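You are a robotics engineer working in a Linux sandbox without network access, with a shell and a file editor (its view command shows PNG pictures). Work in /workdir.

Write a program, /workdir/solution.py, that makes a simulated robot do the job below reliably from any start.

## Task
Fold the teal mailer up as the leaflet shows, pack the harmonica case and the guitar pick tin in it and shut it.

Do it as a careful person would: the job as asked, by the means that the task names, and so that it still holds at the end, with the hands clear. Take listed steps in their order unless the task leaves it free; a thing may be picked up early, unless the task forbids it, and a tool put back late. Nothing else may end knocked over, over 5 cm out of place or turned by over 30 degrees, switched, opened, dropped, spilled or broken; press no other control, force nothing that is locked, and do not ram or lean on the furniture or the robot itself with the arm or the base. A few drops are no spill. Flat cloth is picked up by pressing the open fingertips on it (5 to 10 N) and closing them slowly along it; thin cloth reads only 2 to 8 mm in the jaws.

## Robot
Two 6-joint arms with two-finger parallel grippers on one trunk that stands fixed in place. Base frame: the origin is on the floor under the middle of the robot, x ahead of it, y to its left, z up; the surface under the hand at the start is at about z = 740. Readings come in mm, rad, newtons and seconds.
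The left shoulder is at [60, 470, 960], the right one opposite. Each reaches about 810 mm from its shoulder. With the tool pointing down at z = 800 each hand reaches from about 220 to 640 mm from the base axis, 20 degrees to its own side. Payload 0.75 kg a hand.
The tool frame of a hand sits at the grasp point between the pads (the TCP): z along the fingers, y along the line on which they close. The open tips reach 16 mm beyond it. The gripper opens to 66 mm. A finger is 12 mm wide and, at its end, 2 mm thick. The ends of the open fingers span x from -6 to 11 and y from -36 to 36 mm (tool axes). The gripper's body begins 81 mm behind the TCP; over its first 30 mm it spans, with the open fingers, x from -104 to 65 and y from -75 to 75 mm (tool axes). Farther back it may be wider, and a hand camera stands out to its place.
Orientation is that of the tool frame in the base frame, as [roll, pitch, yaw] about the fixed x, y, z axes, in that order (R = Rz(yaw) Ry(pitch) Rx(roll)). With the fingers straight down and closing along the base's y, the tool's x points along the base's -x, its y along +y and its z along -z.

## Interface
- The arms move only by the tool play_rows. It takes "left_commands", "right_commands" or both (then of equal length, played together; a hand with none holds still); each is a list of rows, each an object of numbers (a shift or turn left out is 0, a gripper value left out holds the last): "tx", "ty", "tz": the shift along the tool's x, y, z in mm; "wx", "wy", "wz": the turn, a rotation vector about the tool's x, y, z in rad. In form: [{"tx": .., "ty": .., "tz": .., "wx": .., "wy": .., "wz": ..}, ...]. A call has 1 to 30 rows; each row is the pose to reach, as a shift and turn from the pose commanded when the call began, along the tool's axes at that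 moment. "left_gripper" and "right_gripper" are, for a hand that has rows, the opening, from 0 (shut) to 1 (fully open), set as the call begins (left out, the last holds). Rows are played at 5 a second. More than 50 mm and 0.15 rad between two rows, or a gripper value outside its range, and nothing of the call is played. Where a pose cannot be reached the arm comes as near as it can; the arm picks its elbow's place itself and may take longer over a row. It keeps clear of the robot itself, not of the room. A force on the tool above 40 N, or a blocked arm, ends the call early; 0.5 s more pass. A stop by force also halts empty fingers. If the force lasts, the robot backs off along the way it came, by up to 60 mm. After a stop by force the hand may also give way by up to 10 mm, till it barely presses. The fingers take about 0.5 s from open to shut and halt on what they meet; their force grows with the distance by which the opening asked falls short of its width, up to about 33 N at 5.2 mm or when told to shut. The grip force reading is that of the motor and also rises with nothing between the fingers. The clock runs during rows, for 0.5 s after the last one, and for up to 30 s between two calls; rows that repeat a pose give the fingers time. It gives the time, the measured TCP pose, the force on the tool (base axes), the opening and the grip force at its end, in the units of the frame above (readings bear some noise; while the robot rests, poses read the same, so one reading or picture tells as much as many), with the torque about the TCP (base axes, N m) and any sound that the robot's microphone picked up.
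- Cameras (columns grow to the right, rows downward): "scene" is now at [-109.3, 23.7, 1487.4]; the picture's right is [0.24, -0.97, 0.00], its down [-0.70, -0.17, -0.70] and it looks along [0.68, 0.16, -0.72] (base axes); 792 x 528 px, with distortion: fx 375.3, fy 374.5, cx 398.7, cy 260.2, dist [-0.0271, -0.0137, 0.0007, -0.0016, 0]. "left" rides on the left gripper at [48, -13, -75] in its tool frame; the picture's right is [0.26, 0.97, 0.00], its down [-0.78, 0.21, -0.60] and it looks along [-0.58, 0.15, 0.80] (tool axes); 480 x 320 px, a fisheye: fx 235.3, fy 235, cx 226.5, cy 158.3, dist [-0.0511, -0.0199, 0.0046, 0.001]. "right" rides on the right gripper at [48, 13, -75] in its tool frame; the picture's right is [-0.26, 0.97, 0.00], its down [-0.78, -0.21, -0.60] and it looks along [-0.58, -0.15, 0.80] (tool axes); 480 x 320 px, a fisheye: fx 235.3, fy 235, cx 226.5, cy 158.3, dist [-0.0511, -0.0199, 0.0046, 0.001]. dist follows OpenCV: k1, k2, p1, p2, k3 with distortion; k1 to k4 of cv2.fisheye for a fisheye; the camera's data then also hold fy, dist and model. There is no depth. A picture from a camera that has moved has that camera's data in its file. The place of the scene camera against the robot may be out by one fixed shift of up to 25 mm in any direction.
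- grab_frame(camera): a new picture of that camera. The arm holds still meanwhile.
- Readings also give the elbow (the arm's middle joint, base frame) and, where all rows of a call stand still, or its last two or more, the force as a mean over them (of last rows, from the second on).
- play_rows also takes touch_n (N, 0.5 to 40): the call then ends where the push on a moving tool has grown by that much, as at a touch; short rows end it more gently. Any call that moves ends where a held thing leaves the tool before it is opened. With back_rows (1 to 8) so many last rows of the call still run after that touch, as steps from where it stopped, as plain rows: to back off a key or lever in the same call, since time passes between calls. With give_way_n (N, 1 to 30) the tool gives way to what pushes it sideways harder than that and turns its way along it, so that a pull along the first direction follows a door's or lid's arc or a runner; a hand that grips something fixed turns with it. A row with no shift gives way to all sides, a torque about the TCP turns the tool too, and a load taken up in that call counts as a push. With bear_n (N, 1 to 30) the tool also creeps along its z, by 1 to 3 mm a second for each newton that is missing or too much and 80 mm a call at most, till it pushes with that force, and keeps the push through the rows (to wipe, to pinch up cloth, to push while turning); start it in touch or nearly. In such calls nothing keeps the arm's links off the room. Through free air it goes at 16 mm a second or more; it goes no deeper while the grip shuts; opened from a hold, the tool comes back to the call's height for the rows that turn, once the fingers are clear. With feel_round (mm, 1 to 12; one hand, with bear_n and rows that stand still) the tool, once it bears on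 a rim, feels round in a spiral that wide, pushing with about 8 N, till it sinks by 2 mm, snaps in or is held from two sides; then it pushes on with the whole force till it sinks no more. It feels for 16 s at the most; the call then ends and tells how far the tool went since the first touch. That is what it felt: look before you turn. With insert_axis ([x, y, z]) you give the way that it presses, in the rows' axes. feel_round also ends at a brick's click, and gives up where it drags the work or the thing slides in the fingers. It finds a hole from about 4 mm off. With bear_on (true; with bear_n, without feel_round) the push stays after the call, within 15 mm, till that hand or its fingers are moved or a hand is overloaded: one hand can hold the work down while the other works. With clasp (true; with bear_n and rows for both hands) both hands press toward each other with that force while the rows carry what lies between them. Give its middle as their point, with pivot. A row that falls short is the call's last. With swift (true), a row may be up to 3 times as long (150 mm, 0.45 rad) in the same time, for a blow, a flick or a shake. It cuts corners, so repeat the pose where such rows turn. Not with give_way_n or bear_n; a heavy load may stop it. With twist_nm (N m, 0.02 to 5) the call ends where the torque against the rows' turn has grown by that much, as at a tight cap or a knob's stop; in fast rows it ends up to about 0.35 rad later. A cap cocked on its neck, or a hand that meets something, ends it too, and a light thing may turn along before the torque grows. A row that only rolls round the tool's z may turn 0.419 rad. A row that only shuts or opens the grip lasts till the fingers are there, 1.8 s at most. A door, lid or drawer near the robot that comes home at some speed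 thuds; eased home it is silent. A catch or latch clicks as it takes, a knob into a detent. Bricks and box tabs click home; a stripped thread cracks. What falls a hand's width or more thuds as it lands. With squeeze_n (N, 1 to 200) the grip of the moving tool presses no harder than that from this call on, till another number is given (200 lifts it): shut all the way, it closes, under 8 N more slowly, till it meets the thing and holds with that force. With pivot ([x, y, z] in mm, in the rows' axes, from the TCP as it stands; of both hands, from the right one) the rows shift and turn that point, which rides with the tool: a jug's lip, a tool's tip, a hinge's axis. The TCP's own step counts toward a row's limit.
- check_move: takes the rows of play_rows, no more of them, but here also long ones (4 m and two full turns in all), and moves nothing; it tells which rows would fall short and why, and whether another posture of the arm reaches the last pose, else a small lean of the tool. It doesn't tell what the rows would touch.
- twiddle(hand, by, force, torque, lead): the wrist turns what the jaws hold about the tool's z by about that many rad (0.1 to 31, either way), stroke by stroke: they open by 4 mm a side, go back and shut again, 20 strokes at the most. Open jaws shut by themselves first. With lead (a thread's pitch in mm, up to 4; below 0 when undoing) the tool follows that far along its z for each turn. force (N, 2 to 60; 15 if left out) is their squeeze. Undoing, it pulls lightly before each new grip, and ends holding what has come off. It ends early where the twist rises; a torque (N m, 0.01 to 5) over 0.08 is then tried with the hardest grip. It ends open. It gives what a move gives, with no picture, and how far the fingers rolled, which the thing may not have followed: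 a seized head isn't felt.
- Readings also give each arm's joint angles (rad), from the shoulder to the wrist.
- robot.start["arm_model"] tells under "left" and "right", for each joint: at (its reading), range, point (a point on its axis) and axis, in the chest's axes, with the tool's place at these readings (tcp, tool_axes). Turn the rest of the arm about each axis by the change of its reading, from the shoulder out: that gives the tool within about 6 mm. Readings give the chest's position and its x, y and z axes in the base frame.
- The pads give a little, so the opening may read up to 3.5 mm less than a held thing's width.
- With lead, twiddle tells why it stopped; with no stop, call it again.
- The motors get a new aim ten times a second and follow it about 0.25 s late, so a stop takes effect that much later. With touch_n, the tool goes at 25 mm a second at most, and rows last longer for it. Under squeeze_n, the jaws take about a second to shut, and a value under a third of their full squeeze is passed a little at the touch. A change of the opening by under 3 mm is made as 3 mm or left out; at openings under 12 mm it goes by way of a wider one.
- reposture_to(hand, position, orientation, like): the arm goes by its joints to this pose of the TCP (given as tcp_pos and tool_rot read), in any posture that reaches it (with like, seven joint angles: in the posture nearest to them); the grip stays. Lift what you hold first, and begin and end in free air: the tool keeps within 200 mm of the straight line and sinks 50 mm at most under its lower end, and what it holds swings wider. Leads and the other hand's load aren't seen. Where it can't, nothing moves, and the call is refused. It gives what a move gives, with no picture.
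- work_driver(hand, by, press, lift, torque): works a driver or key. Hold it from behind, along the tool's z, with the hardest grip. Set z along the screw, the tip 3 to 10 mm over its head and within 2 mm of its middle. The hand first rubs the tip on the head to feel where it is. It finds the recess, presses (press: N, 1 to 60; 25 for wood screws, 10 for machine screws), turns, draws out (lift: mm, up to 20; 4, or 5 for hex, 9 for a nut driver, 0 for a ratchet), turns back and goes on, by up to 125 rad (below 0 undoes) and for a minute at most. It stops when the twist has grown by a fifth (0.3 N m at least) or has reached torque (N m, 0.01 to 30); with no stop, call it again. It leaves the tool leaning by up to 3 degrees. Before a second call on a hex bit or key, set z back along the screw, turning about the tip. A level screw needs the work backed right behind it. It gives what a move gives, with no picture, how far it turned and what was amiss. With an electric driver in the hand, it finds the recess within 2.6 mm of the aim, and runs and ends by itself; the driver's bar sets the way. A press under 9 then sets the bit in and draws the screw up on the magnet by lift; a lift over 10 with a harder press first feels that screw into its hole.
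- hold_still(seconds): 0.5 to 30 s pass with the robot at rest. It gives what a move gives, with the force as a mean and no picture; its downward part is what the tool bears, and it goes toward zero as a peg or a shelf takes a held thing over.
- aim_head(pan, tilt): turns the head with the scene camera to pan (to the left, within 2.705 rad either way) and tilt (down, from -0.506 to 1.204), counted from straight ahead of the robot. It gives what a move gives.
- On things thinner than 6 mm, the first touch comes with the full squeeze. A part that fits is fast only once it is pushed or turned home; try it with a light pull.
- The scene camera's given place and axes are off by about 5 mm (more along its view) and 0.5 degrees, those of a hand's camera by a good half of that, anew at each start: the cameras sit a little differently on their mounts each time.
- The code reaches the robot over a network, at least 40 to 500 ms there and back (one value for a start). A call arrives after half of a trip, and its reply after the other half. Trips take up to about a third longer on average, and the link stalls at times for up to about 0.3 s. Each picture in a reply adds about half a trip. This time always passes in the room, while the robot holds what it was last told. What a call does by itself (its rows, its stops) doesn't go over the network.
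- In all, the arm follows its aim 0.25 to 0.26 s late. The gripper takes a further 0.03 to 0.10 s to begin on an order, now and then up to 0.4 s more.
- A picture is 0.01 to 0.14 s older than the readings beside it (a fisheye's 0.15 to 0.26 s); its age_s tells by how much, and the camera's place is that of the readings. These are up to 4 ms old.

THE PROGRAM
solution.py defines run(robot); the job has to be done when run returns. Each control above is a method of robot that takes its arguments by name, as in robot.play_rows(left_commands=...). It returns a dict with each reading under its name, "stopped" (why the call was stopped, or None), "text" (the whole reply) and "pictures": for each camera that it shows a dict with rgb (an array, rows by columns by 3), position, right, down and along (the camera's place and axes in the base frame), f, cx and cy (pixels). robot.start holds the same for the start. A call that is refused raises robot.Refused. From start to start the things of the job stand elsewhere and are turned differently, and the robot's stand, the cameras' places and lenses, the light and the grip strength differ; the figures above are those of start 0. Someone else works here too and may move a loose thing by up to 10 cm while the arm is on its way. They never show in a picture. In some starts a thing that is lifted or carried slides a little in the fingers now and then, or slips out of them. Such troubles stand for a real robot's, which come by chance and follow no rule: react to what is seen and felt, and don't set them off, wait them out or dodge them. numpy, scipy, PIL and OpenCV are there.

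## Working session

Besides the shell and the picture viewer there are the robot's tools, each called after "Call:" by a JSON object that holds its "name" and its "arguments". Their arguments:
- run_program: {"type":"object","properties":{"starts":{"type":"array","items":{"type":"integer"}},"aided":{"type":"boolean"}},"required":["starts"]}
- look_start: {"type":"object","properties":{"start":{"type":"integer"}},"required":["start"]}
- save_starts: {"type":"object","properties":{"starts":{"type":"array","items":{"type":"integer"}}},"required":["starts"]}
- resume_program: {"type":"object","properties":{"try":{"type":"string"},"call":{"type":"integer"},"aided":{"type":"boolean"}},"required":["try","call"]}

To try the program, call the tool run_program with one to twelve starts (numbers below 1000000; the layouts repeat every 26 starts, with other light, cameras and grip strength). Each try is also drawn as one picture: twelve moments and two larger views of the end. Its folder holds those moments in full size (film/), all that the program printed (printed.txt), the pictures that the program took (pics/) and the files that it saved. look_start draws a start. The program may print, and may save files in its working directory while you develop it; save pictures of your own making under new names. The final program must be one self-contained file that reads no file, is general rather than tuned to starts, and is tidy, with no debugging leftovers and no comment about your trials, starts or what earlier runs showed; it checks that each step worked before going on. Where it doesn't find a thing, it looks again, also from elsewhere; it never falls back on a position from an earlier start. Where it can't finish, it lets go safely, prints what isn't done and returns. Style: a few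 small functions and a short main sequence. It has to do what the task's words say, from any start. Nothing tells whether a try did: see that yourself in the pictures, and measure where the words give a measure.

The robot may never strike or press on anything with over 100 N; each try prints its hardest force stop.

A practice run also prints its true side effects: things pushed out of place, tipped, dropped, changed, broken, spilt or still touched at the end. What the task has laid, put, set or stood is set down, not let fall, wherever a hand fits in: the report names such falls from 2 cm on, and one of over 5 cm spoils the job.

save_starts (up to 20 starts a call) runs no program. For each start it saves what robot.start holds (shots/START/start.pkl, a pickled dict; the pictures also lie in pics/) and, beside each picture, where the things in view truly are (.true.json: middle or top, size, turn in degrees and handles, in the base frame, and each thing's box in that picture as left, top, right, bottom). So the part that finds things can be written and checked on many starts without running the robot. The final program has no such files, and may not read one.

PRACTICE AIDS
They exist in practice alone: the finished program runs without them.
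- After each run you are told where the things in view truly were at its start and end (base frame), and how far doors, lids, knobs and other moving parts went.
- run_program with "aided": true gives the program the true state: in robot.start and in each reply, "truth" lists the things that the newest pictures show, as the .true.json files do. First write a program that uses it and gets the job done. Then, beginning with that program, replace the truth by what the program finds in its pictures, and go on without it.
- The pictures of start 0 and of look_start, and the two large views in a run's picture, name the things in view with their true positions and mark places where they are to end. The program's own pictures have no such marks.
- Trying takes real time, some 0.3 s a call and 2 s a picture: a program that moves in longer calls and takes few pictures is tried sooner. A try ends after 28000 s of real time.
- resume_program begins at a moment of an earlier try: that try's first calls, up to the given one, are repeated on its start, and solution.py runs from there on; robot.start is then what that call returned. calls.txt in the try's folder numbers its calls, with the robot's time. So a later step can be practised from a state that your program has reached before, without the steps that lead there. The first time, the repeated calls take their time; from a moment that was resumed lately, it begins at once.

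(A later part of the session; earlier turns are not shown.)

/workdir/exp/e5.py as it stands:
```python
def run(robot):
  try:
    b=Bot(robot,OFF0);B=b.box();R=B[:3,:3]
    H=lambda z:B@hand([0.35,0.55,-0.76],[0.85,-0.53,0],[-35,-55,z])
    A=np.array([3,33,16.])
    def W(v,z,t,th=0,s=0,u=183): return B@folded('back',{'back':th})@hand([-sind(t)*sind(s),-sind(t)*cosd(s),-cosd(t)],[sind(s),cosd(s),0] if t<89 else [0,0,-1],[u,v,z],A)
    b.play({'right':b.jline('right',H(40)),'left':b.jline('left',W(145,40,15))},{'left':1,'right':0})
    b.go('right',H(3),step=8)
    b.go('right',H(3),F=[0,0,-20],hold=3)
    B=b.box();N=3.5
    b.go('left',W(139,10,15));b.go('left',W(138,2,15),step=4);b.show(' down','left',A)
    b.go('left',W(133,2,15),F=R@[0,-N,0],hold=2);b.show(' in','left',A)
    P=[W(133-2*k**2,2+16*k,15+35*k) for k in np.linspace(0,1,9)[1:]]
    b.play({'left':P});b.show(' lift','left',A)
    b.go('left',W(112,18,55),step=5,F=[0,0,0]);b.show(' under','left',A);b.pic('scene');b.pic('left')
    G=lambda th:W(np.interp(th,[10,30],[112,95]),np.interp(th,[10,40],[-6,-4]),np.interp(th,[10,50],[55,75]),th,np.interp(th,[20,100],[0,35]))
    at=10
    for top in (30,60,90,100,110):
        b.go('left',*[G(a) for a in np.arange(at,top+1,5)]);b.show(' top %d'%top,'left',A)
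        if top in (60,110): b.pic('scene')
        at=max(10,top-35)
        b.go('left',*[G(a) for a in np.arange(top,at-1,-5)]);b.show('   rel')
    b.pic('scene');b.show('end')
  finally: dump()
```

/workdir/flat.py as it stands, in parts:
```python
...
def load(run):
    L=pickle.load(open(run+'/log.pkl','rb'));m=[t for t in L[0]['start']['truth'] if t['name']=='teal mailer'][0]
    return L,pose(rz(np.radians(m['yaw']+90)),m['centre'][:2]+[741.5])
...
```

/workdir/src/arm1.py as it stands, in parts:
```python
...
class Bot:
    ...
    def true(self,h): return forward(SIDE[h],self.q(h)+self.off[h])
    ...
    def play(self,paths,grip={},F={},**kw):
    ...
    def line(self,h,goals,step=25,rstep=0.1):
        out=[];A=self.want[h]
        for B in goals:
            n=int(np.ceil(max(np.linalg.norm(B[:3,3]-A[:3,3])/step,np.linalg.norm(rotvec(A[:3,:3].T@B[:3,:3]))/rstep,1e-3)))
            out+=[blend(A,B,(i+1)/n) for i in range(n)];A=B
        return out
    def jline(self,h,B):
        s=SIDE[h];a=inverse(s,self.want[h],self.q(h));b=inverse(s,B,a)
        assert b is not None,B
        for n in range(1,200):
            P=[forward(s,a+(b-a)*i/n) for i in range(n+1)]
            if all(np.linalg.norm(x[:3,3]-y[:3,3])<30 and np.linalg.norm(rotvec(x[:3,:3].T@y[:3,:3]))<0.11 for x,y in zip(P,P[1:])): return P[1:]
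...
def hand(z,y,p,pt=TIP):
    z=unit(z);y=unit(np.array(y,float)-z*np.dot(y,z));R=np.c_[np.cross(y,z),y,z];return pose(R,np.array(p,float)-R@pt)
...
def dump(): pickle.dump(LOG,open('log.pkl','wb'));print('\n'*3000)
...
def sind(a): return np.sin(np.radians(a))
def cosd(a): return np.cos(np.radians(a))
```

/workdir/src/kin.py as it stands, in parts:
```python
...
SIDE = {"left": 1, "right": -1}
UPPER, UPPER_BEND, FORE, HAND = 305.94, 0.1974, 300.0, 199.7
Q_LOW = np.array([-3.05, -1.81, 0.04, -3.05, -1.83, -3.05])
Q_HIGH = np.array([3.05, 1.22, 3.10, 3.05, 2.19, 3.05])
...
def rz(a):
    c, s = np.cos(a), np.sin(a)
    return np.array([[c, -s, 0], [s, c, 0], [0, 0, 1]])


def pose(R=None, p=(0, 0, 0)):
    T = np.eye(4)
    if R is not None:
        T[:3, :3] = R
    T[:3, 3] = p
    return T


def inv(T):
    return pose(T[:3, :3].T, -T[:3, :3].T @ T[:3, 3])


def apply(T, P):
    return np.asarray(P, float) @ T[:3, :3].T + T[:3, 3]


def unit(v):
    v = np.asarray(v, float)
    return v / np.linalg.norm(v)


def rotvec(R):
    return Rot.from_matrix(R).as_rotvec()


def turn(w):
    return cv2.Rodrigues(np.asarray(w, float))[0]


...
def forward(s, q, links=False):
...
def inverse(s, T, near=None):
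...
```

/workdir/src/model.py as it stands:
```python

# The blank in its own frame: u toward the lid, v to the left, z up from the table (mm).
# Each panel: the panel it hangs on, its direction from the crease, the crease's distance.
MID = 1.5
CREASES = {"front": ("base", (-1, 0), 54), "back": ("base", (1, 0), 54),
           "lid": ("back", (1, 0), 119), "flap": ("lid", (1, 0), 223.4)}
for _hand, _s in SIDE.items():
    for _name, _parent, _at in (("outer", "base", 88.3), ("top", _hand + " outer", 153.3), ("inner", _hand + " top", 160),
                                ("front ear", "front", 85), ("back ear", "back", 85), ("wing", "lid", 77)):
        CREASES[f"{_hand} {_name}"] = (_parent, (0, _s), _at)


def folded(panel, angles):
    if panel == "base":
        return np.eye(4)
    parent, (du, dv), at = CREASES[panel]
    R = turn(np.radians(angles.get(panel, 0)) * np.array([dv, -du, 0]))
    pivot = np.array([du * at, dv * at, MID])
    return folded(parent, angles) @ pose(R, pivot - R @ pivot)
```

```bash
cd /workdir; cat > dry.py <<'EOF'
"kinematic dry run of solution.py: joint limits, wrist singularity, table / plate / other-arm clearance"
import pickle,sys,json,os,numpy as np
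from scipy.spatial import cKDTree
exec(open('/workdir/src/kin.py').read())
def boxpts(x,y,z,n=4): return np.array([(a,b,c) for a in np.linspace(*x,n) for b in np.linspace(*y,n) for c in np.linspace(*z,n)])
BODY=np.vstack([boxpts((-27,18),(-75,75),(-78,-97),6),boxpts((-104,-35),(-25,25),(-96,-132)),boxpts((20,62),(-25,25),(-73,-92),3),boxpts((-30,30),(-30,30),(-100,-230),4)])
def fingers(w): return np.array([(x,s*(w/2+y),z) for s in(1,-1) for z,xs,t in((-10,(-14,15),14),(-45,(-32,25),30),(-70,(-32,25),30)) for x in xs for y in(0,t)])
class Mock:
    class Refused(Exception): pass
    def __init__(s,n):
        s.start=pickle.load(open('/workdir/shots/%d/start.pkl'%n,'rb'));s.r={k:v for k,v in s.start.items() if k!='pictures'}
        s.r['truth']=s.start['truth']=json.load(open('/workdir/shots/%d/pics/000_scene.true.json'%n))['things'];s.n=0
        s.T={h:pose(Rot.from_euler('xyz',s.r[h+'_tool_rot']).as_matrix(),s.r[h+'_tcp_pos']) for h in SIDE}
        s.q={h:np.delete(s.r[h+'_joint angles'],2) for h in SIDE};s.rows=0
    def pts(s,h):
        T,sh,el,wr=forward(SIDE[h],s.q[h],True);return np.vstack([apply(T,np.vstack([BODY,fingers(s.r[h+'_width'])]))])
    def play_rows(s,**a):
        s.n+=1;T0=dict(s.T);hs=[h for h in SIDE if h+'_commands' in a];w={}
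        def note(k,v,lim):
            if v<lim: w[k]=round(min(w.get(k,v),v),2)
        for h in hs:
            if h+'_gripper' in a: s.r[h+'_width']=66*a[h+'_gripper']
        for i in range(len(a[hs[0]+'_commands'])):
            s.rows+=1
            for h in hs:
                r=a[h+'_commands'][i];T=T0[h]@pose(turn([r[k] for k in('wx','wy','wz')]),[r[k] for k in('tx','ty','tz')])
                D=inv(s.T[h])@T;assert np.linalg.norm(D[:3,3])<50 and np.linalg.norm(rotvec(D[:3,:3]))<.15,('row too long',s.n,i,h)
                q=inverse(SIDE[h],T,s.q[h]);note(h[0]+' jump',-np.abs(q-s.q[h]).max(),-.3);s.q[h]=q;s.T[h]=T
                note(h[0]+' limit%d'%np.minimum(q-Q_LOW,Q_HIGH-q).argmin(),np.minimum(q-Q_LOW,Q_HIGH-q).min(),.12);note(h[0]+' sing',abs(q[4]),.12);note(h[0]+' elbow',q[2]-UPPER_BEND,.45)
                P=s.pts(h);note(h[0]+' table',P[:,2].min()-740,8);m=P[:,0]<195
                if m.any(): note(h[0]+' plate',P[m,2].min()-833,10)
            note('hands',cKDTree(s.pts('left')).query(s.pts('right'))[0].min(),35)
        if w or os.environ.get('V'): print('   [call %d]'%s.n,{k:float(v) for k,v in w.items()},*[h[0]+str(s.q[h].round(1)) for h in hs])
        for h in hs:
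            s.r[h+'_tcp_pos']=list(s.T[h][:3,3]);s.r[h+'_tool_rot']=list(Rot.from_matrix(s.T[h][:3,:3]).as_euler('xyz'));s.r[h+'_joint angles']=list(np.insert(s.q[h],2,0))
        return dict(s.r,stopped=None,text='')
    def hold_still(s,seconds): s.n+=1;return dict(s.r,stopped=None,text='')
    def aim_head(s,**k): s.n+=1;return dict(s.r,stopped=None,text='')
    def grab_frame(s,camera): s.n+=1;return dict(pictures=s.start['pictures'],truth=s.r['truth'])
if __name__=='__main__':
    g={'__name__':'x'};exec(open('/workdir/solution.py').read(),g);g['dump']=lambda:0
    if not os.environ.get('V'): g['print']=lambda *a,**k:0
    m=Mock(int(sys.argv[1]) if len(sys.argv)>1 else 0);g['run'](m);print('ok',m.n,'calls',m.rows,'rows')
EOF
sed -i 's/\[0.85,-0.53,0\],\[-35,-55,z\]/[-0.85,0.53,0],[-35,-55,z]/; s/hand(\[0.35,0.55,-0.76\]/hand([0.3,0.45,-0.85]/' exp/e5.py; ./mk src/kin.py src/model.py src/arm1.py exp/e5.py; V=1 python3 dry.py 2>&1 | cut -c1-150 | grep -v tip
```

```text
   [call 1] {} l[0.5 0.9 1.  0.2 1.1 0.4] r[ 1.   0.5  1.9 -0.1  0.1  0.1]
  !! 0.0 None ['']
   [call 2] {'r sing': 0.04} r[ 1.   0.6  1.9 -0.3  0.   0.3]
  !! 0.0 None ['']
   [call 3] {'r sing': 0.04, 'r table': -8.77} r[ 1.   0.7  1.9 -0.3  0.1  0.3]
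  !! 0.0 None ['']
   [call 4] {} l[0.5 1.  1.  0.3 1.1 0.4]
  !! 0.0 None ['']
   [call 5] {} l[0.5 1.  1.  0.3 1.1 0.4]
  !! 0.0 None ['']
   [call 6] {} l[0.6 1.  0.9 0.3 1.1 0.4]
  !! 0.0 None ['']
   [call 7] {} l[ 0.4  0.9  1.3  1.1  0.9 -0.4]
  !! 0.0 None ['']
   [call 8] {} l[ 0.4  0.9  1.3  1.2  1.  -0.4]
  !! 0.0 None ['']
   [call 11] {} l[ 0.4  0.7  1.6  1.7  0.9 -1.3]
  !! 0.0 None ['']
   [call 12] {} l[ 0.4  0.9  1.4  1.4  0.8 -0.7]
  !! 0.0 None ['']
   rel  | 358 16 741 y1 t0 
   [call 13] {} l[ 0.4  0.6  1.9  1.7  0.9 -1.9]
  !! 0.0 None ['']
   [call 15] {} l[ 0.4  0.8  1.6  1.7  0.9 -1.2]
  !! 0.0 None ['']
   rel  | 358 16 741 y1 t0 
   [call 16] {} l[ 0.6  0.3  2.2  2.1  0.6 -2.7]
  !! 0.0 None ['']
   [call 17] {} l[ 0.4  0.6  1.8  1.7  1.  -1.8]
  !! 0.0 None ['']
   rel  | 358 16 741 y1 t0 
Traceback (most recent call last):
  File "/workdir/dry.py", line 43, in <module>
    m=Mock(int(sys.argv[1]) if len(sys.argv)>1 else 0);g['run'](m);print('ok',m.n,'calls',m.rows,'rows')
                                                       ~~~~~~~~^^^
  File "<string>", line 224, in run
  File "<string>", line 182, in go
  File "<string>", line 152, in play
  File "<string>", line 145, in comp
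AssertionError: ('left', array([356.7, 114.9, 869.6]), array([ 0.7,  0.3,  2.3,  2.5,  0.6, -3.1]))
```

```bash
cd /workdir; python3 - <<'EOF'
s=open('exp/e5.py').read()
s=s.replace("[sind(s),cosd(s),0] if t<89 else [0,0,-1]","[cosd(t)*sind(s),cosd(t)*cosd(s),-sind(t)]").replace("np.interp(th,[10,50],[55,75]),th,np.interp(th,[20,100],[0,35])","np.interp(th,[10,50,110],[55,70,88]),th,np.interp(th,[15,90],[0,65])").replace("hand([0.3,0.45,-0.85]","hand([0.15,0.35,-0.9]")
open('exp/e5.py','w').write(s)
s=open('dry.py').read()
s=s.replace("text=''","text='time_s'").replace("P[:,2].min()-740,8","P[:,2].min()-740,6")
open('dry.py','w').write(s)
EOF
./mk src/kin.py src/model.py src/arm1.py exp/e5.py; V=1 python3 dry.py 2>&1 | cut -c1-150 | grep -E 'call|Err|ok'
```

```text
   [call 1] {} l[0.5 0.9 1.  0.2 1.1 0.4] r[ 1.   0.6  1.8  0.2  0.4 -0.2]
   [call 2] {} r[ 1.   0.6  1.8  0.3  0.3 -0.3]
   [call 3] {'r table': -6.04} r[ 1.   0.7  1.8  0.2  0.3 -0.3]
   [call 4] {} l[0.5 1.  1.  0.3 1.1 0.4]
   [call 5] {} l[0.5 1.  1.  0.3 1.1 0.4]
   [call 6] {} l[0.6 1.  0.9 0.3 1.1 0.4]
   [call 7] {} l[ 0.4  0.9  1.3  1.1  0.9 -0.4]
   [call 8] {} l[ 0.4  0.9  1.3  1.2  1.  -0.4]
   [call 11] {} l[ 0.4  0.7  1.5  1.4  0.9 -1.2]
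   [call 12] {} l[ 0.4  0.9  1.4  1.4  0.8 -0.7]
   [call 13] {} l[ 0.5  0.5  1.7  1.1  0.9 -1.4]
   [call 15] {} l[ 0.4  0.8  1.5  1.5  0.9 -1.1]
   [call 16] {} l[ 0.8  0.3  1.8  0.4  0.6 -1. ]
   [call 17] {} l[ 0.4  0.6  1.6  1.2  0.9 -1.4]
   [call 18] {} l[ 0.8  0.2  2.   0.2  0.4 -0.9]
   [call 19] {} l[ 0.5  0.5  1.7  1.   0.8 -1.4]
   [call 20] {} l[ 0.9  0.2  2.1 -0.1  0.2 -0.6]
   [call 22] {} l[ 0.6  0.4  1.7  0.8  0.8 -1.4]
ok 23 calls 185 rows
```

Call:
{"name": "run_program", "arguments": {"starts": [0], "aided": true}}

```text
start 0: the program ran to its end; ended at 53 s after 23 calls; force stops 0; side effects: parcel is still touched; picture: runs/013_start0/film.png
truly, at the start (base frame, mm): teal mailer middle [358.0, 16.0, 741.0], turned -89.0 degrees; harmonica case middle [367.0, 301.0, 751.0], turned -97.0 degrees; teal mailer inside top [362.0, 16.0, 743.0], turned -89.0 degrees; guitar pick tin middle [395.0, -320.0, 749.0], turned -50.0 degrees; teal mailer right inner wall middle [362.0, -176.0, 741.0], turned to 0.0 degrees (shut 90.0, open 0.0); teal mailer right wall top middle [361.0, -141.0, 741.0], turned to 0.0 degrees (shut 90.0, open 0.0); teal mailer left wall top middle [355.0, 173.0, 741.0], turned to 0.0 degrees (shut 90.0, open 0.0); teal mailer left outer wall middle [356.0, 137.0, 741.0], turned to -0.0 degrees (shut 90.0, open 0.0); teal mailer left front ear middle [271.0, 123.0, 741.0], turned to -0.0 degrees (shut 90.0, open 0.0); teal mailer left inner wall middle [354.0, 208.0, 741.0], turned to 0.0 degrees (shut 90.0, open 0.0); teal mailer right outer wall middle [361.0, -105.0, 741.0], turned to -0.0 degrees (shut 90.0, open 0.0); teal mailer right back ear middle [445.0, -91.0, 741.0], turned to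 0.0 degrees (shut 90.0, open 0.0); teal mailer left back ear middle [441.0, 127.0, 741.0], turned to 0.0 degrees (shut 90.0, open 0.0); teal mailer right front ear middle [275.0, -94.0, 741.0], turned to -0.0 degrees (shut 90.0, open 0.0); teal mailer front wall middle [272.0, 14.0, 741.0], turned to 0.0 degrees (shut 90.0, open 0.0); teal mailer back wall middle [445.0, 18.0, 741.0], turned to -0.0 degrees (shut 90.0, open 0.0)
truly, at the end (base frame, mm): teal mailer middle [360.0, 18.0, 741.0], turned -89.0 degrees; harmonica case middle [367.0, 301.0, 751.0], turned -97.0 degrees; teal mailer inside top [364.0, 18.0, 743.0], turned -89.0 degrees; guitar pick tin middle [395.0, -320.0, 749.0], turned -50.0 degrees; teal mailer right front ear middle [276.0, -92.0, 742.0], turned to 0.0 degrees (shut 90.0, open 0.0); teal mailer right outer wall middle [362.0, -103.0, 742.0], turned to 0.0 degrees (shut 90.0, open 0.0); teal mailer front wall middle [273.0, 17.0, 742.0], turned to 0.0 degrees (shut 90.0, open 0.0); teal mailer right wall top middle [362.0, -139.0, 742.0], turned to -0.0 degrees (shut 90.0, open 0.0); teal mailer right back ear middle [447.0, -89.0, 742.0], turned to 0.0 degrees (shut 90.0, open 0.0); teal mailer back wall middle [446.0, 20.0, 742.0], turned to -0.0 degrees (shut 90.0, open 0.0); teal mailer right inner wall middle [363.0, -174.0, 742.0], turned to -0.0 degrees (shut 90.0, open 0.0); teal mailer left back ear middle [443.0, 128.0, 742.0], turned to 0.0 degrees (shut 90.0, open 0.0); teal mailer left outer wall middle [357.0, 139.0, 742.0], turned to -0.0 degrees (shut 90.0, open 0.0); teal mailer left wall top middle [357.0, 175.0, 742.0], turned to -0.0 degrees (shut 90.0, open 0.0); teal mailer left front ear middle [273.0, 125.0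, 742.0], turned to 0.0 degrees (shut 90.0, open 0.0); teal mailer left lid wing middle [529.0, 122.0, 742.0], turned to -0.0 degrees (shut 90.0, open 0.0)
truly, parts that move: teal mailer right inner wall turns from 90 (shut) to 0 (open) degrees: 0 at the start, 0 to 0 on the way, -0 at the end; teal mailer right wall top turns from 90 (shut) to 0 (open) degrees: 0 at the start, 0 to 0 on the way, -0 at the end; teal mailer left wall top turns from 90 (shut) to 0 (open) degrees: 0 at the start, 0 to 0 on the way, -0 at the end; teal mailer left outer wall turns from 90 (shut) to 0 (open) degrees: -0 at the start, -0 to -0 on the way, -0 at the end; teal mailer left front ear turns from 90 (shut) to 0 (open) degrees: -0 at the start, -0 to -0 on the way, 0 at the end; teal mailer left inner wall turns from 90 (shut) to 0 (open) degrees: 0 at the start, 0 to 0 on the way, -0 at the end; teal mailer right outer wall turns from 90 (shut) to 0 (open) degrees: -0 at the start, -0 to -0 on the way, 0 at the end; teal mailer right back ear turns from 90 (shut) to 0 (open) degrees: 0 at the start, 0 to 0 on the way, 0 at the end
```

```bash
cd /workdir; ./last 6
```

```text
/workdir/runs/013_start0
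 down tip [184.8 136.2   7.6] err [ 1.8 -1.8  5.6] F [-5.3  3.7  1.5] w 65.9 | 360 18 741 y1 t0 
 in tip [174.  115.2   7.8] err [ -9.  -17.8   5.8] F [-0.9  0.6  1. ] w 65.9 | 360 18 741 y1 t0 
 lift tip [173.7 115.7  20.1] err [ -9.3 -15.3   2.1] F [ 3.4 -0.8 -0.7] w 65.9 | 360 18 741 y1 t0 
 under tip [182.8 108.1  22.5] err [-0.2 -3.9  4.5] F [-4.7  1.3  1.7] w 65.9 | 360 18 741 y1 t0 
 top 30 tip [168.6  94.9  59.5] err [-0.2 -0.1 -1.2] F [ 4.7 -2.7 -2.8] w 65.9 | 360 18 741 y1 t0 
   rel  | 360 18 741 y1 t0 
 top 60 tip [123.2  96.5 110.1] err [-0.   1.5 -0.4] F [ 4.5 -1.5 -3.1] w 65.9 | 360 18 741 y1 t0 
   rel  | 360 18 741 y1 t0 
 top 90 tip [ 58.8  94.7 128.1] err [-0.7 -0.3 -2.4] F [ 2.6 -3.3 -1.1] w 65.9 | 360 18 741 y1 t0 
   rel  | 360 18 741 y1 t0 
 top 100 tip [ 36.2  94.8 128.2] err [-0.8 -0.2 -1.3] F [ 2.8 -3.6 -1.3] w 65.9 | 360 18 741 y1 t0 
   rel  | 360 18 741 y1 t0 
 top 110 tip [ 16.1  95.5 121.8] err [ 1.   0.5 -2.8] F [ 3.1 -3.9 -1.6] w 65.9 | 360 18 741 y1 t0 
   rel  | 360 18 741 y1 t0 
end  | 360 18 741 y1 t0 
```

View /workdir/v/a.png

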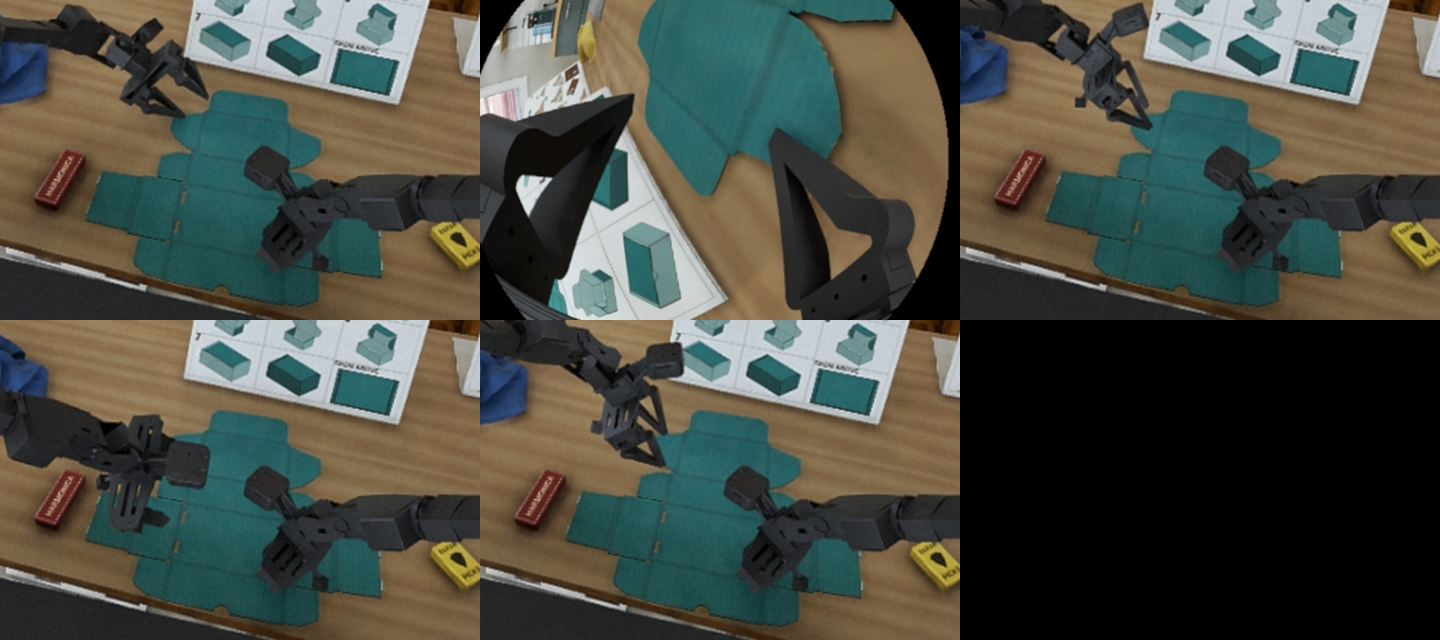

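```bash
cd /workdir; cat > exp/e6.py <<'EOF'
def run(robot):
  try:
    b=Bot(robot,{h:np.zeros(6) for h in SIDE});g=np.random.default_rng(int(robot.start['left_tcp_pos'][0]*10))
    def raw(h,P):
        return P
    b.comp=lambda h,p,F=None:(b.want.__setitem__(h,p[-1]),p)[1]
    def pick(h):
        s=SIDE[h]
        while 1:
            t=g.uniform(0,50);a=g.uniform(-2.2,.6)*s
            T=hand([sind(t)*np.cos(a),sind(t)*np.sin(a),-cosd(t)],rz(g.uniform(-1.5,.8)*s)@[0,1,0],[g.uniform(290,520),s*g.uniform(105,260),g.uniform(810,900)])
            q=inverse(s,T,b.q(h))
            if q is not None and q[4]>.25 and q[2]>.75 and abs(q[5])<2.5 and abs(q[3])<2 and apply(T,[[-104,0,-110],[0,75,-85],[0,-75,-85]])[:,1].__mul__(s).min()>25: return T
    for i in range(14):
        b.play({h:b.jline(h,pick(h)) for h in SIDE})
        for k,d in enumerate((20,8,8,3,3,1.5,1.5)):
            G={h:pose(b.want[h][:3,:3],b.want[h][:3,3]+d*(unit(g.normal(size=3)) if k%2==0 else np.array([0,0,-1]))) for h in SIDE}
            b.play({h:b.line(h,[G[h]],8) for h in SIDE})
            if k==1: b.play({h:[b.want[h]]*3 for h in SIDE})
  finally: dump()
EOF
./mk src/kin.py src/model.py src/arm1.py exp/e6.py; for n in 0 1 2; do python3 dry.py $n | tail -3; done
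```

```text
ok 126 calls 370 rows
ok 126 calls 358 rows
ok 126 calls 327 rows
```

Call:
{"name": "run_program", "arguments": {"starts": [0,1,2]}}

```text
start 0: the program ran to its end; ended at 174 s after 126 calls; force stops 0; side effects: none; picture: runs/014_start0/film.png
truly, at the start (base frame, mm): teal mailer middle [358.0, 16.0, 741.0], turned -89.0 degrees; harmonica case middle [367.0, 301.0, 751.0], turned -97.0 degrees; teal mailer inside top [362.0, 16.0, 743.0], turned -89.0 degrees; guitar pick tin middle [395.0, -320.0, 749.0], turned -50.0 degrees; teal mailer right inner wall middle [362.0, -176.0, 741.0], turned to 0.0 degrees (shut 90.0, open 0.0); teal mailer right wall top middle [361.0, -141.0, 741.0], turned to 0.0 degrees (shut 90.0, open 0.0); teal mailer left wall top middle [355.0, 173.0, 741.0], turned to 0.0 degrees (shut 90.0, open 0.0); teal mailer left outer wall middle [356.0, 137.0, 741.0], turned to -0.0 degrees (shut 90.0, open 0.0); teal mailer left front ear middle [271.0, 123.0, 741.0], turned to -0.0 degrees (shut 90.0, open 0.0); teal mailer left inner wall middle [354.0, 208.0, 741.0], turned to 0.0 degrees (shut 90.0, open 0.0); teal mailer right outer wall middle [361.0, -105.0, 741.0], turned to -0.0 degrees (shut 90.0, open 0.0); teal mailer right back ear middle [445.0, -91.0, 741.0], turned to 0.0 degrees (shut 90.0, open 0.0); teal mailer left back ear middle [441.0, 127.0, 741.0], turned to 0.0 degrees (shut 90.0, open 0.0); teal mailer right front ear middle [275.0, -94.0, 741.0], turned to -0.0 degrees (shut 90.0, open 0.0); teal mailer front wall middle [272.0, 14.0, 741.0], turned to 0.0 degrees (shut 90.0, open 0.0); teal mailer back wall middle [445.0, 18.0, 741.0], turned to -0.0 degrees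 (shut 90.0, open 0.0)
truly, at the end (base frame, mm): teal mailer middle [358.0, 16.0, 741.0], turned -89.0 degrees; harmonica case middle [367.0, 301.0, 751.0], turned -97.0 degrees; teal mailer inside top [362.0, 16.0, 743.0], turned -89.0 degrees; guitar pick tin middle [395.0, -320.0, 749.0], turned -50.0 degrees; teal mailer right back ear middle [445.0, -91.0, 741.0], turned to 0.0 degrees (shut 90.0, open 0.0); teal mailer right lid wing middle [532.0, -82.0, 741.0], turned to 0.0 degrees (shut 90.0, open 0.0); teal mailer left front ear middle [271.0, 123.0, 741.0], turned to -0.0 degrees (shut 90.0, open 0.0); teal mailer left outer wall middle [356.0, 137.0, 741.0], turned to -0.0 degrees (shut 90.0, open 0.0); teal mailer left wall top middle [355.0, 173.0, 741.0], turned to 0.0 degrees (shut 90.0, open 0.0); teal mailer left inner wall middle [354.0, 208.0, 741.0], turned to 0.0 degrees (shut 90.0, open 0.0); teal mailer right wall top middle [361.0, -141.0, 741.0], turned to 0.0 degrees (shut 90.0, open 0.0); teal mailer right outer wall middle [361.0, -105.0, 741.0], turned to -0.0 degrees (shut 90.0, open 0.0); teal mailer right inner wall middle [362.0, -176.0, 741.0], turned to 0.0 degrees (shut 90.0, open 0.0); teal mailer left back ear middle [441.0, 127.0, 741.0], turned to 0.0 degrees (shut 90.0, open 0.0); teal mailer back wall middle [445.0, 18.0, 741.0], turned to -0.0 degrees (shut 90.0, open 0.0); teal mailer front wall middle [272.0, 14.0, 741.0], turned to 0.0 degrees (shut 90.0, open 0.0)
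truly, parts that move: teal mailer right inner wall turns from 90 (shut) to 0 (open) degrees: 0 at the start, 0 to 0 on the way, 0 at the end; teal mailer right wall top turns from 90 (shut) to 0 (open) degrees: 0 at the start, 0 to 0 on the way, 0 at the end; teal mailer left wall top turns from 90 (shut) to 0 (open) degrees: 0 at the start, 0 to 0 on the way, 0 at the end; teal mailer left outer wall turns from 90 (shut) to 0 (open) degrees: -0 at the start, -0 to -0 on the way, -0 at the end; teal mailer left front ear turns from 90 (shut) to 0 (open) degrees: -0 at the start, -0 to -0 on the way, -0 at the end; teal mailer left inner wall turns from 90 (shut) to 0 (open) degrees: 0 at the start, 0 to 0 on the way, 0 at the end; teal mailer right outer wall turns from 90 (shut) to 0 (open) degrees: -0 at the start, -0 to -0 on the way, -0 at the end; teal mailer right back ear turns from 90 (shut) to 0 (open) degrees: 0 at the start, 0 to 0 on the way, 0 at the end

start 1: the program ran to its end; ended at 169 s after 126 calls; force stops 0; side effects: none; picture: runs/014_start1/film.png
truly, at the start (base frame, mm): teal mailer middle [258.0, 12.0, 741.0], turned -107.0 degrees; harmonica case middle [332.0, 406.0, 751.0], turned 26.0 degrees; teal mailer inside top [262.0, 10.0, 743.0], turned -107.0 degrees; guitar pick tin middle [302.0, -288.0, 749.0], turned -73.0 degrees; teal mailer left wall top middle [303.0, 162.0, 741.0], turned to 0.0 degrees (shut 90.0, open 0.0); teal mailer left inner wall middle [313.0, 196.0, 741.0], turned to 0.0 degrees (shut 90.0, open 0.0); teal mailer left outer wall middle [293.0, 127.0, 741.0], turned to -0.0 degrees (shut 90.0, open 0.0); teal mailer right back ear middle [308.0, -117.0, 741.0], turned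 to 0.0 degrees (shut 90.0, open 0.0); teal mailer right outer wall middle [223.0, -104.0, 741.0], turned to -0.0 degrees (shut 90.0, open 0.0); teal mailer back wall middle [341.0, -13.0, 741.0], turned to -0.0 degrees (shut 90.0, open 0.0); teal mailer right wall top middle [213.0, -139.0, 741.0], turned to 0.0 degrees (shut 90.0, open 0.0); teal mailer left back ear middle [371.0, 91.0, 741.0], turned to 0.0 degrees (shut 90.0, open 0.0); teal mailer left front ear middle [208.0, 140.0, 741.0], turned to -0.0 degrees (shut 90.0, open 0.0); teal mailer right lid wing middle [393.0, -134.0, 741.0], turned to 0.0 degrees (shut 90.0, open 0.0); teal mailer right inner wall middle [203.0, -172.0, 741.0], turned to 0.0 degrees (shut 90.0, open 0.0); teal mailer right front ear middle [145.0, -68.0, 741.0], turned to -0.0 degrees (shut 90.0, open 0.0)
truly, at the end (base frame, mm): teal mailer middle [258.0, 12.0, 741.0], turned -107.0 degrees; harmonica case middle [332.0, 406.0, 751.0], turned 26.0 degrees; teal mailer inside top [262.0, 10.0, 743.0], turned -107.0 degrees; guitar pick tin middle [302.0, -288.0, 749.0], turned -73.0 degrees; teal mailer left inner wall middle [313.0, 196.0, 741.0], turned to 0.0 degrees (shut 90.0, open 0.0); teal mailer right lid wing middle [393.0, -134.0, 741.0], turned to 0.0 degrees (shut 90.0, open 0.0); teal mailer left wall top middle [303.0, 162.0, 741.0], turned to 0.0 degrees (shut 90.0, open 0.0); teal mailer left back ear middle [371.0, 91.0, 741.0], turned to 0.0 degrees (shut 90.0, open 0.0); teal mailer left outer wall middle [293.0, 127.0, 741.0], turned to -0.0 degrees (shut 90.0, open 0.0); teal mailer right back ear middle [308.0, -117.0, 741.0], turned to 0.0 degrees (shut 90.0, open 0.0); teal mailer left lid wing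 middle [451.0, 59.0, 741.0], turned to 0.0 degrees (shut 90.0, open 0.0); teal mailer lid middle [422.0, -38.0, 741.0], turned to -0.0 degrees (shut 90.0, open 0.0); teal mailer tuck flap middle [500.0, -61.0, 741.0], turned to -0.0 degrees (shut 90.0, open 0.0); teal mailer left front ear middle [208.0, 140.0, 741.0], turned to -0.0 degrees (shut 90.0, open 0.0); teal mailer back wall middle [341.0, -13.0, 741.0], turned to -0.0 degrees (shut 90.0, open 0.0); teal mailer right wall top middle [213.0, -139.0, 741.0], turned to 0.0 degrees (shut 90.0, open 0.0)
truly, parts that move: teal mailer left wall top turns from 90 (shut) to 0 (open) degrees: 0 at the start, 0 to 0 on the way, 0 at the end; teal mailer left inner wall turns from 90 (shut) to 0 (open) degrees: 0 at the start, 0 to 0 on the way, 0 at the end; teal mailer left outer wall turns from 90 (shut) to 0 (open) degrees: -0 at the start, -0 to -0 on the way, -0 at the end; teal mailer right back ear turns from 90 (shut) to 0 (open) degrees: 0 at the start, 0 to 0 on the way, 0 at the end; teal mailer right outer wall turns from 90 (shut) to 0 (open) degrees: -0 at the start, -0 to -0 on the way, -0 at the end; teal mailer back wall turns from 90 (shut) to 0 (open) degrees: -0 at the start, -0 to -0 on the way, -0 at the end; teal mailer right wall top turns from 90 (shut) to 0 (open) degrees: 0 at the start, 0 to 0 on the way, 0 at the end; teal mailer left back ear turns from 90 (shut) to 0 (open) degrees: 0 at the start, 0 to 0 on the way, 0 at the end

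start 2: the program ran to its end; ended at 137 s after 126 calls; force stops 0; side effects: none; picture: runs/014_start2/film.png
truly, at the start (base frame, mm): teal mailer middle [308.0, -106.0, 741.0], turned -132.0 degrees; harmonica case middle [432.0, 252.0, 751.0], turned 154.0 degrees; teal mailer inside top [311.0, -109.0, 743.0], turned -132.0 degrees; guitar pick tin middle [312.0, -372.0, 749.0], turned -19.0 degrees; teal mailer lid middle [434.0, -222.0, 741.0], turned to -0.0 degrees (shut 90.0, open 0.0); teal mailer right lid wing middle [366.0, -296.0, 741.0], turned to 0.0 degrees (shut 90.0, open 0.0); teal mailer tuck flap middle [494.0, -277.0, 741.0], turned to -0.0 degrees (shut 90.0, open 0.0); teal mailer left front ear middle [318.0, 32.0, 741.0], turned to -0.0 degrees (shut 90.0, open 0.0); teal mailer left outer wall middle [389.0, -17.0, 741.0], turned to -0.0 degrees (shut 90.0, open 0.0); teal mailer left wall top middle [414.0, 10.0, 741.0], turned to 0.0 degrees (shut 90.0, open 0.0); teal mailer back wall middle [372.0, -165.0, 741.0], turned to -0.0 degrees (shut 90.0, open 0.0); teal mailer right back ear middle [297.0, -244.0, 741.0], turned to 0.0 degrees (shut 90.0, open 0.0); teal mailer left inner wall middle [437.0, 36.0, 741.0], turned to 0.0 degrees (shut 90.0, open 0.0); teal mailer left lid wing middle [502.0, -147.0, 741.0], turned to 0.0 degrees (shut 90.0, open 0.0); teal mailer front wall middle [244.0, -48.0, 741.0], turned to 0.0 degrees (shut 90.0, open 0.0); teal mailer left back ear middle [444.0, -83.0, 741.0], turned to 0.0 degrees (shut 90.0, open 0.0)
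truly, at the end (base frame, mm): teal mailer middle [308.0, -106.0, 741.0], turned -132.0 degrees; harmonica case middle [432.0, 252.0, 751.0], turned 154.0 degrees; teal mailer inside top [311.0, -109.0, 743.0], turned -132.0 degrees; guitar pick tin middle [312.0, -372.0, 749.0], turned -19.0 degrees; teal mailer left back ear middle [444.0, -83.0, 741.0], turned to 0.0 degrees (shut 90.0, open 0.0); teal mailer left lid wing middle [502.0, -147.0, 741.0], turned to 0.0 degrees (shut 90.0, open 0.0); teal mailer back wall middle [372.0, -165.0, 741.0], turned to -0.0 degrees (shut 90.0, open 0.0); teal mailer lid middle [434.0, -222.0, 741.0], turned to -0.0 degrees (shut 90.0, open 0.0); teal mailer left outer wall middle [389.0, -17.0, 741.0], turned to -0.0 degrees (shut 90.0, open 0.0); teal mailer left wall top middle [414.0, 10.0, 741.0], turned to 0.0 degrees (shut 90.0, open 0.0); teal mailer tuck flap middle [494.0, -277.0, 741.0], turned to -0.0 degrees (shut 90.0, open 0.0); teal mailer left front ear middle [318.0, 32.0, 741.0], turned to -0.0 degrees (shut 90.0, open 0.0); teal mailer left inner wall middle [437.0, 36.0, 741.0], turned to 0.0 degrees (shut 90.0, open 0.0); teal mailer right lid wing middle [366.0, -296.0, 741.0], turned to 0.0 degrees (shut 90.0, open 0.0); teal mailer right back ear middle [297.0, -244.0, 741.0], turned to 0.0 degrees (shut 90.0, open 0.0); teal mailer front wall middle [244.0, -48.0, 741.0], turned to 0.0 degrees (shut 90.0, open 0.0)
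truly, parts that move: teal mailer lid turns from 90 (shut) to 0 (open) degrees: -0 at the start, -0 to -0 on the way, -0 at the end; teal mailer right lid wing turns from 90 (shut) to 0 (open) degrees: 0 at the start, 0 to 0 on the way, 0 at the end; teal mailer tuck flap turns from 90 (shut) to 0 (open) degrees: -0 at the start, -0 to -0 on the way, -0 at the end; teal mailer left front ear turns from 90 (shut) to 0 (open) degrees: -0 at the start, -0 to -0 on the way, -0 at the end; teal mailer left outer wall turns from 90 (shut) to 0 (open) degrees: -0 at the start, -0 to -0 on the way, -0 at the end; teal mailer left wall top turns from 90 (shut) to 0 (open) degrees: 0 at the start, 0 to 0 on the way, 0 at the end; teal mailer back wall turns from 90 (shut) to 0 (open) degrees: -0 at the start, -0 to -0 on the way, -0 at the end; teal mailer right back ear turns from 90 (shut) to 0 (open) degrees: 0 at the start, 0 to 0 on the way, 0 at the end
```

```bash
cd /workdir; cat > an7.py <<'EOF'
from flat import *
def levers(s,q):
    "horizontal lever arms of elbow, wrist and tool masses about each joint"
    T,sh,el,wr=forward(s,q,True);side=rz(-s*q[0])[:,1];fore=unit(wr-el)
    axes=np.array([[0,0,-s],side,side,-s*fore,turn(-s*q[3]*fore)@side,-s*T[:3,2]]);at=np.array([sh,sh,el,wr,wr,wr])
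    out=[]
    for p,n in((el,2),(wr,3),(apply(T,[-20,0,-100]),6)):
        t=-np.cross(axes,p-at)[:,2];t[n:]=0;out.append(t)
    return np.array(out).T/100
D={}
for n in (0,1,2):
    L=pickle.load(open('runs/014_start%d/log.pkl'%n,'rb'))
    for h,s in SIDE.items():
        Q=[];C=[]
        for e in L:
            rd=e['read'];q=np.delete(rd[h+'_joint angles'],2);M=pose(Rot.from_euler('xyz',rd[h+'_tool_rot']).as_matrix(),rd[h+'_tcp_pos'])
            Q.append(inverse(s,M,q));C.append(inverse(s,e['cmd'][h],q))
        Q=np.array(Q);C=np.array(C);G=np.array([levers(s,q) for q in C]);D[n,h]=Q,C,G
        if n==0 and h=='left':
            for i in range(1,28): print(((C[i]-C[i-1])*1e3).round(0),((Q[i]-C[i])*1e3).round(1),np.round(forward(s,Q[i])[:3,3]-forward(s,C[i])[:3,3],1))
pickle.dump(D,open('track.pkl','wb'))
np.set_printoptions(precision=2)
for j in range(6):
  for k,(Q,C,G) in D.items():
    def sim(x):
        e=[];q=Q[0,j]*1e3
        for i in range(1,len(Q)):
            mid=C[i,j]*1e3+x[0]+G[i,j]@x[1:4];w=abs(x[4])+x[5]*abs(G[i,j].sum())
            e.append(np.clip(Q[i-1,j]*1e3,mid-w,mid+w)-Q[i,j]*1e3)
        return np.r_[e,x[1:4]*.3,x[5]*.3]
    o=least_squares(sim,[0,0,0,0,3,0],loss='soft_l1');print(j,k,o.x,'rms %.2f med %.2f'%(o.fun.std(),np.median(abs(o.fun))))
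EOF
python3 an7.py
```

```text
[ 22. -34.  88.  -9. -47.  39.] [-1.  21.3 -7.4  3.5  7.8  0. ] [-1.   1.3 -8.2]
[  0.  14.   7.  -4. -19.   7.] [-1.6  5.7 -4.9  7.8  4.  -5.9] [-0.3 -0.2 -1.7]
[0. 0. 0. 0. 0. 0.] [-1.6  5.9 -4.8  7.8  3.8 -5.8] [-0.3 -0.2 -1.8]
[ -6.  22. -15.  -1.  -8.  -4.] [ 2.8 -6.3  4.6  7.7  4.7 -1.9] [-3.  -0.3  1.4]
[ 0.  5.  2. -1. -7.  3.] [ 1.1 -8.4  1.6  7.9  4.8 -5.4] [-1.6 -0.7  3.2]
[  3.   4. -13.   2.   9.  -0.] [-1.7 -6.6  8.7  5.7 -7.2 -4.6] [-0.9  0.5  0.6]
[ 0.  3.  1. -1. -4.  1.] [-1.7 -9.2  7.6  6.4 -3.7 -5.9] [-0.9  0.5  2.1]
[-1. -3.  7. -1. -5.  1.] [-1.1 -3.9 -0.9  7.5  2.3 -7. ] [-0.3 -0.5  1.8]
[ -91. -177.  -11.  288.  175.  170.] [ 1.9 18.8  8.3  0.2 -3.9  2.5] [ -2.8   1.3 -10.9]
[ -6. -66.  72.   0.  -6.  -6.] [  3.   23.  -11.7  -0.7   3.9   4.8] [ 0.5 -2.1 -6.9]
[  0.  10.  13.   0. -23.  -0.] [ 2.1 12.7 -7.7 -0.4  4.9  4.8] [-0.  -1.2 -3.5]
[0. 0. 0. 0. 0. 0.] [ 2.1 12.8 -7.6 -0.4  4.6  4.8] [-0.  -1.2 -3.6]
[ -8. -22.  33.   0. -11.  -8.] [ 3.1 20.2 -8.7 -0.8  6.   5. ] [-0.4 -1.2 -6.3]
[ 0.  4.  5.  0. -9. -0.] [ 2.9 15.3 -6.9 -0.9  6.8  4.8] [-0.7 -0.8 -4.7]
[ 5. -5.  9. -0. -4.  6.] [ -2.4  20.  -11.3  -0.6   8.8  -0.6] [ 1.3  0.4 -5.5]
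[ 0.  2.  2.  0. -4. -0.] [-0.8 18.1 -9.8 -0.6  9.2  1. ] [ 0.5  0.2 -5.1]
[ 1. -4.  1. -0.  2.  1.] [-2.4 20.6 -9.9  0.4  5.  -1. ] [ 1.4  0.  -6.1]
[  47.   63.  240.  240. -752.   91.] [ -1.3 -10.5  -8.3  -3.4   5.7   5.1] [ 2.7 -1.9  7.2]
[-20. -50.  76.  46. -21. -63.] [ 4.1 17.8 -8.7 -6.8  4.7 11.3] [-1.  -1.4 -6.1]
[  0.  19.   5.  21. -23. -22.] [ 3.8 -1.5 -3.3 -3.   0.5  7.4] [-0.2 -2.   1.6]
[0. 0. 0. 0. 0. 0.] [ 4.2 -1.4 -3.5 -5.3  0.3 10.8] [-0.2 -2.1  1.6]
[-20.  11. -10.  29.   3. -45.] [ 1.8 -7.7  6.1  3.4 -3.1  0.2] [-1.2 -0.1  2. ]
[  0.   7.   2.   9.  -8. -10.] [ 2.4 -8.1  4.1  1.   0.3  3.6] [-1.3 -0.5  2.5]
[  7.  -4.   4. -11.  -1.  17.] [-3.  -3.6  0.6  7.   0.1 -5.2] [1.  0.5 1.6]
[ 0.  4.  1.  5. -4. -5.] [ 0.3 -7.   0.4 -1.2 -0.6  6.3] [ 0.6 -0.6  3.2]
[-2.  2. -6. -2.  4.  1.] [ 1.3 -5.9  4.4 -0.3 -2.7  5. ] [-0.7  0.   1.6]
[ -273.   378.  -894.   286.  1011. -2066.] [ 1.2 -2.8  4.5 -1.4 -4.5  6. ] [-0.3 -0.2 -0.1]
0 (0, 'left') [0.68 0.   0.   0.   2.88 0.  ] rms 1.27 med 0.60
0 (0, 'right') [1.2  0.   0.   0.   2.99 0.  ] rms 1.15 med 0.58
0 (1, 'left') [0.51 0.   0.   0.   3.9  0.  ] rms 1.78 med 0.73
0 (1, 'right') [0.37 0.   0.   0.   3.43 0.  ] rms 1.65 med 0.76
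0 (2, 'left') [-0.5   0.    0.    0.    3.21  0.  ] rms 1.36 med 0.63
0 (2, 'right') [1.11 0.   0.   0.   3.65 0.  ] rms 1.19 med 0.46
1 (0, 'left') [-16.78  -0.56   0.57   5.16   3.48   1.02] rms 1.63 med 0.60
1 (0, 'right') [-14.9   -1.16   0.22   4.73   3.99   0.92] rms 1.34 med 0.65
1 (1, 'left') [-4.14  4.73 -1.73  2.44  5.17  0.82] rms 1.79 med 0.89
1 (1, 'right') [-5.93  5.69  0.8  -0.38  4.31  0.88] rms 1.77 med 0.69
1 (2, 'left') [-23.25  -0.02  -8.35  13.57   0.     1.37] rms 1.57 med 0.77
1 (2, 'right') [-16.91  -2.17  -1.57   7.45   5.4    0.86] rms 1.50 med 0.65
2 (0, 'left') [ 1.05 -0.   -0.17 -1.23  1.95  1.08] rms 2.64 med 1.08
2 (0, 'right') [ 2.87  0.    1.38 -2.62 -0.    1.51] rms 2.25 med 0.89
2 (1, 'left') [ 3.2   0.   -4.49  1.62  4.16  0.71] rms 2.77 med 0.93
2 (1, 'right') [ 3.42 -0.   -5.56  3.99  0.44  1.35] rms 2.47 med 1.24
2 (2, 'left') [-10.76   0.     2.67   2.75  20.41  -2.63] rms 2.43 med 1.25
2 (2, 'right') [11.57  0.    1.91 -6.23 11.71 -0.85] rms 2.62 med 1.42
3 (0, 'left') [ 1.58  0.   -0.   -0.68  6.81 -3.39] rms 3.92 med 1.74
3 (0, 'right') [ 3.83  0.   -0.    2.28  6.43 -4.3 ] rms 3.51 med 1.29
3 (1, 'left') [ 7.   0.  -0.  -6.2  3.3  5.8] rms 3.39 med 1.01
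3 (1, 'right') [  9.36  -0.     0.   -18.99   6.82   0.52] rms 3.68 med 0.99
3 (2, 'left') [  6.4    0.     0.   -15.28   5.46  -0.55] rms 3.04 med 1.41
3 (2, 'right') [-2.56  0.    0.   -3.86  6.42 -6.5 ] rms 3.81 med 1.22
4 (0, 'left') [ 2.24 -0.    0.    0.7   6.41 -4.45] rms 2.38 med 1.23
4 (0, 'right') [1.78 0.   0.   4.09 3.38 2.89] rms 2.25 med 1.37
4 (1, 'left') [ 1.77 -0.    0.    1.49  3.57  9.48] rms 2.40 med 1.01
4 (1, 'right') [ 2.94  0.   -0.   -8.59  2.71  4.8 ] rms 3.13 med 1.93
4 (2, 'left') [ 0.06 -0.   -0.   -3.78  5.67 -2.98] rms 3.04 med 1.70
4 (2, 'right') [ 0.89  0.    0.    5.49  5.42 -4.52] rms 3.07 med 2.12
5 (0, 'left') [  2.99   0.     0.     0.82   5.38 -10.36] rms 4.59 med 2.17
5 (0, 'right') [ 1.85 -0.    0.    2.65  3.89 -5.71] rms 3.33 med 1.46
5 (1, 'left') [-2.58  0.   -0.   -4.    2.94 13.43] rms 3.70 med 1.34
5 (1, 'right') [ -5.08  -0.     0.   -18.44   5.62  -3.17] rms 4.61 med 2.02
5 (2, 'left') [ -3.48   0.    -0.   -27.41   4.09  -1.88] rms 4.05 med 2.29
5 (2, 'right') [ 1.88 -0.    0.   -5.74  3.66  8.29] rms 4.84 med 1.87
```

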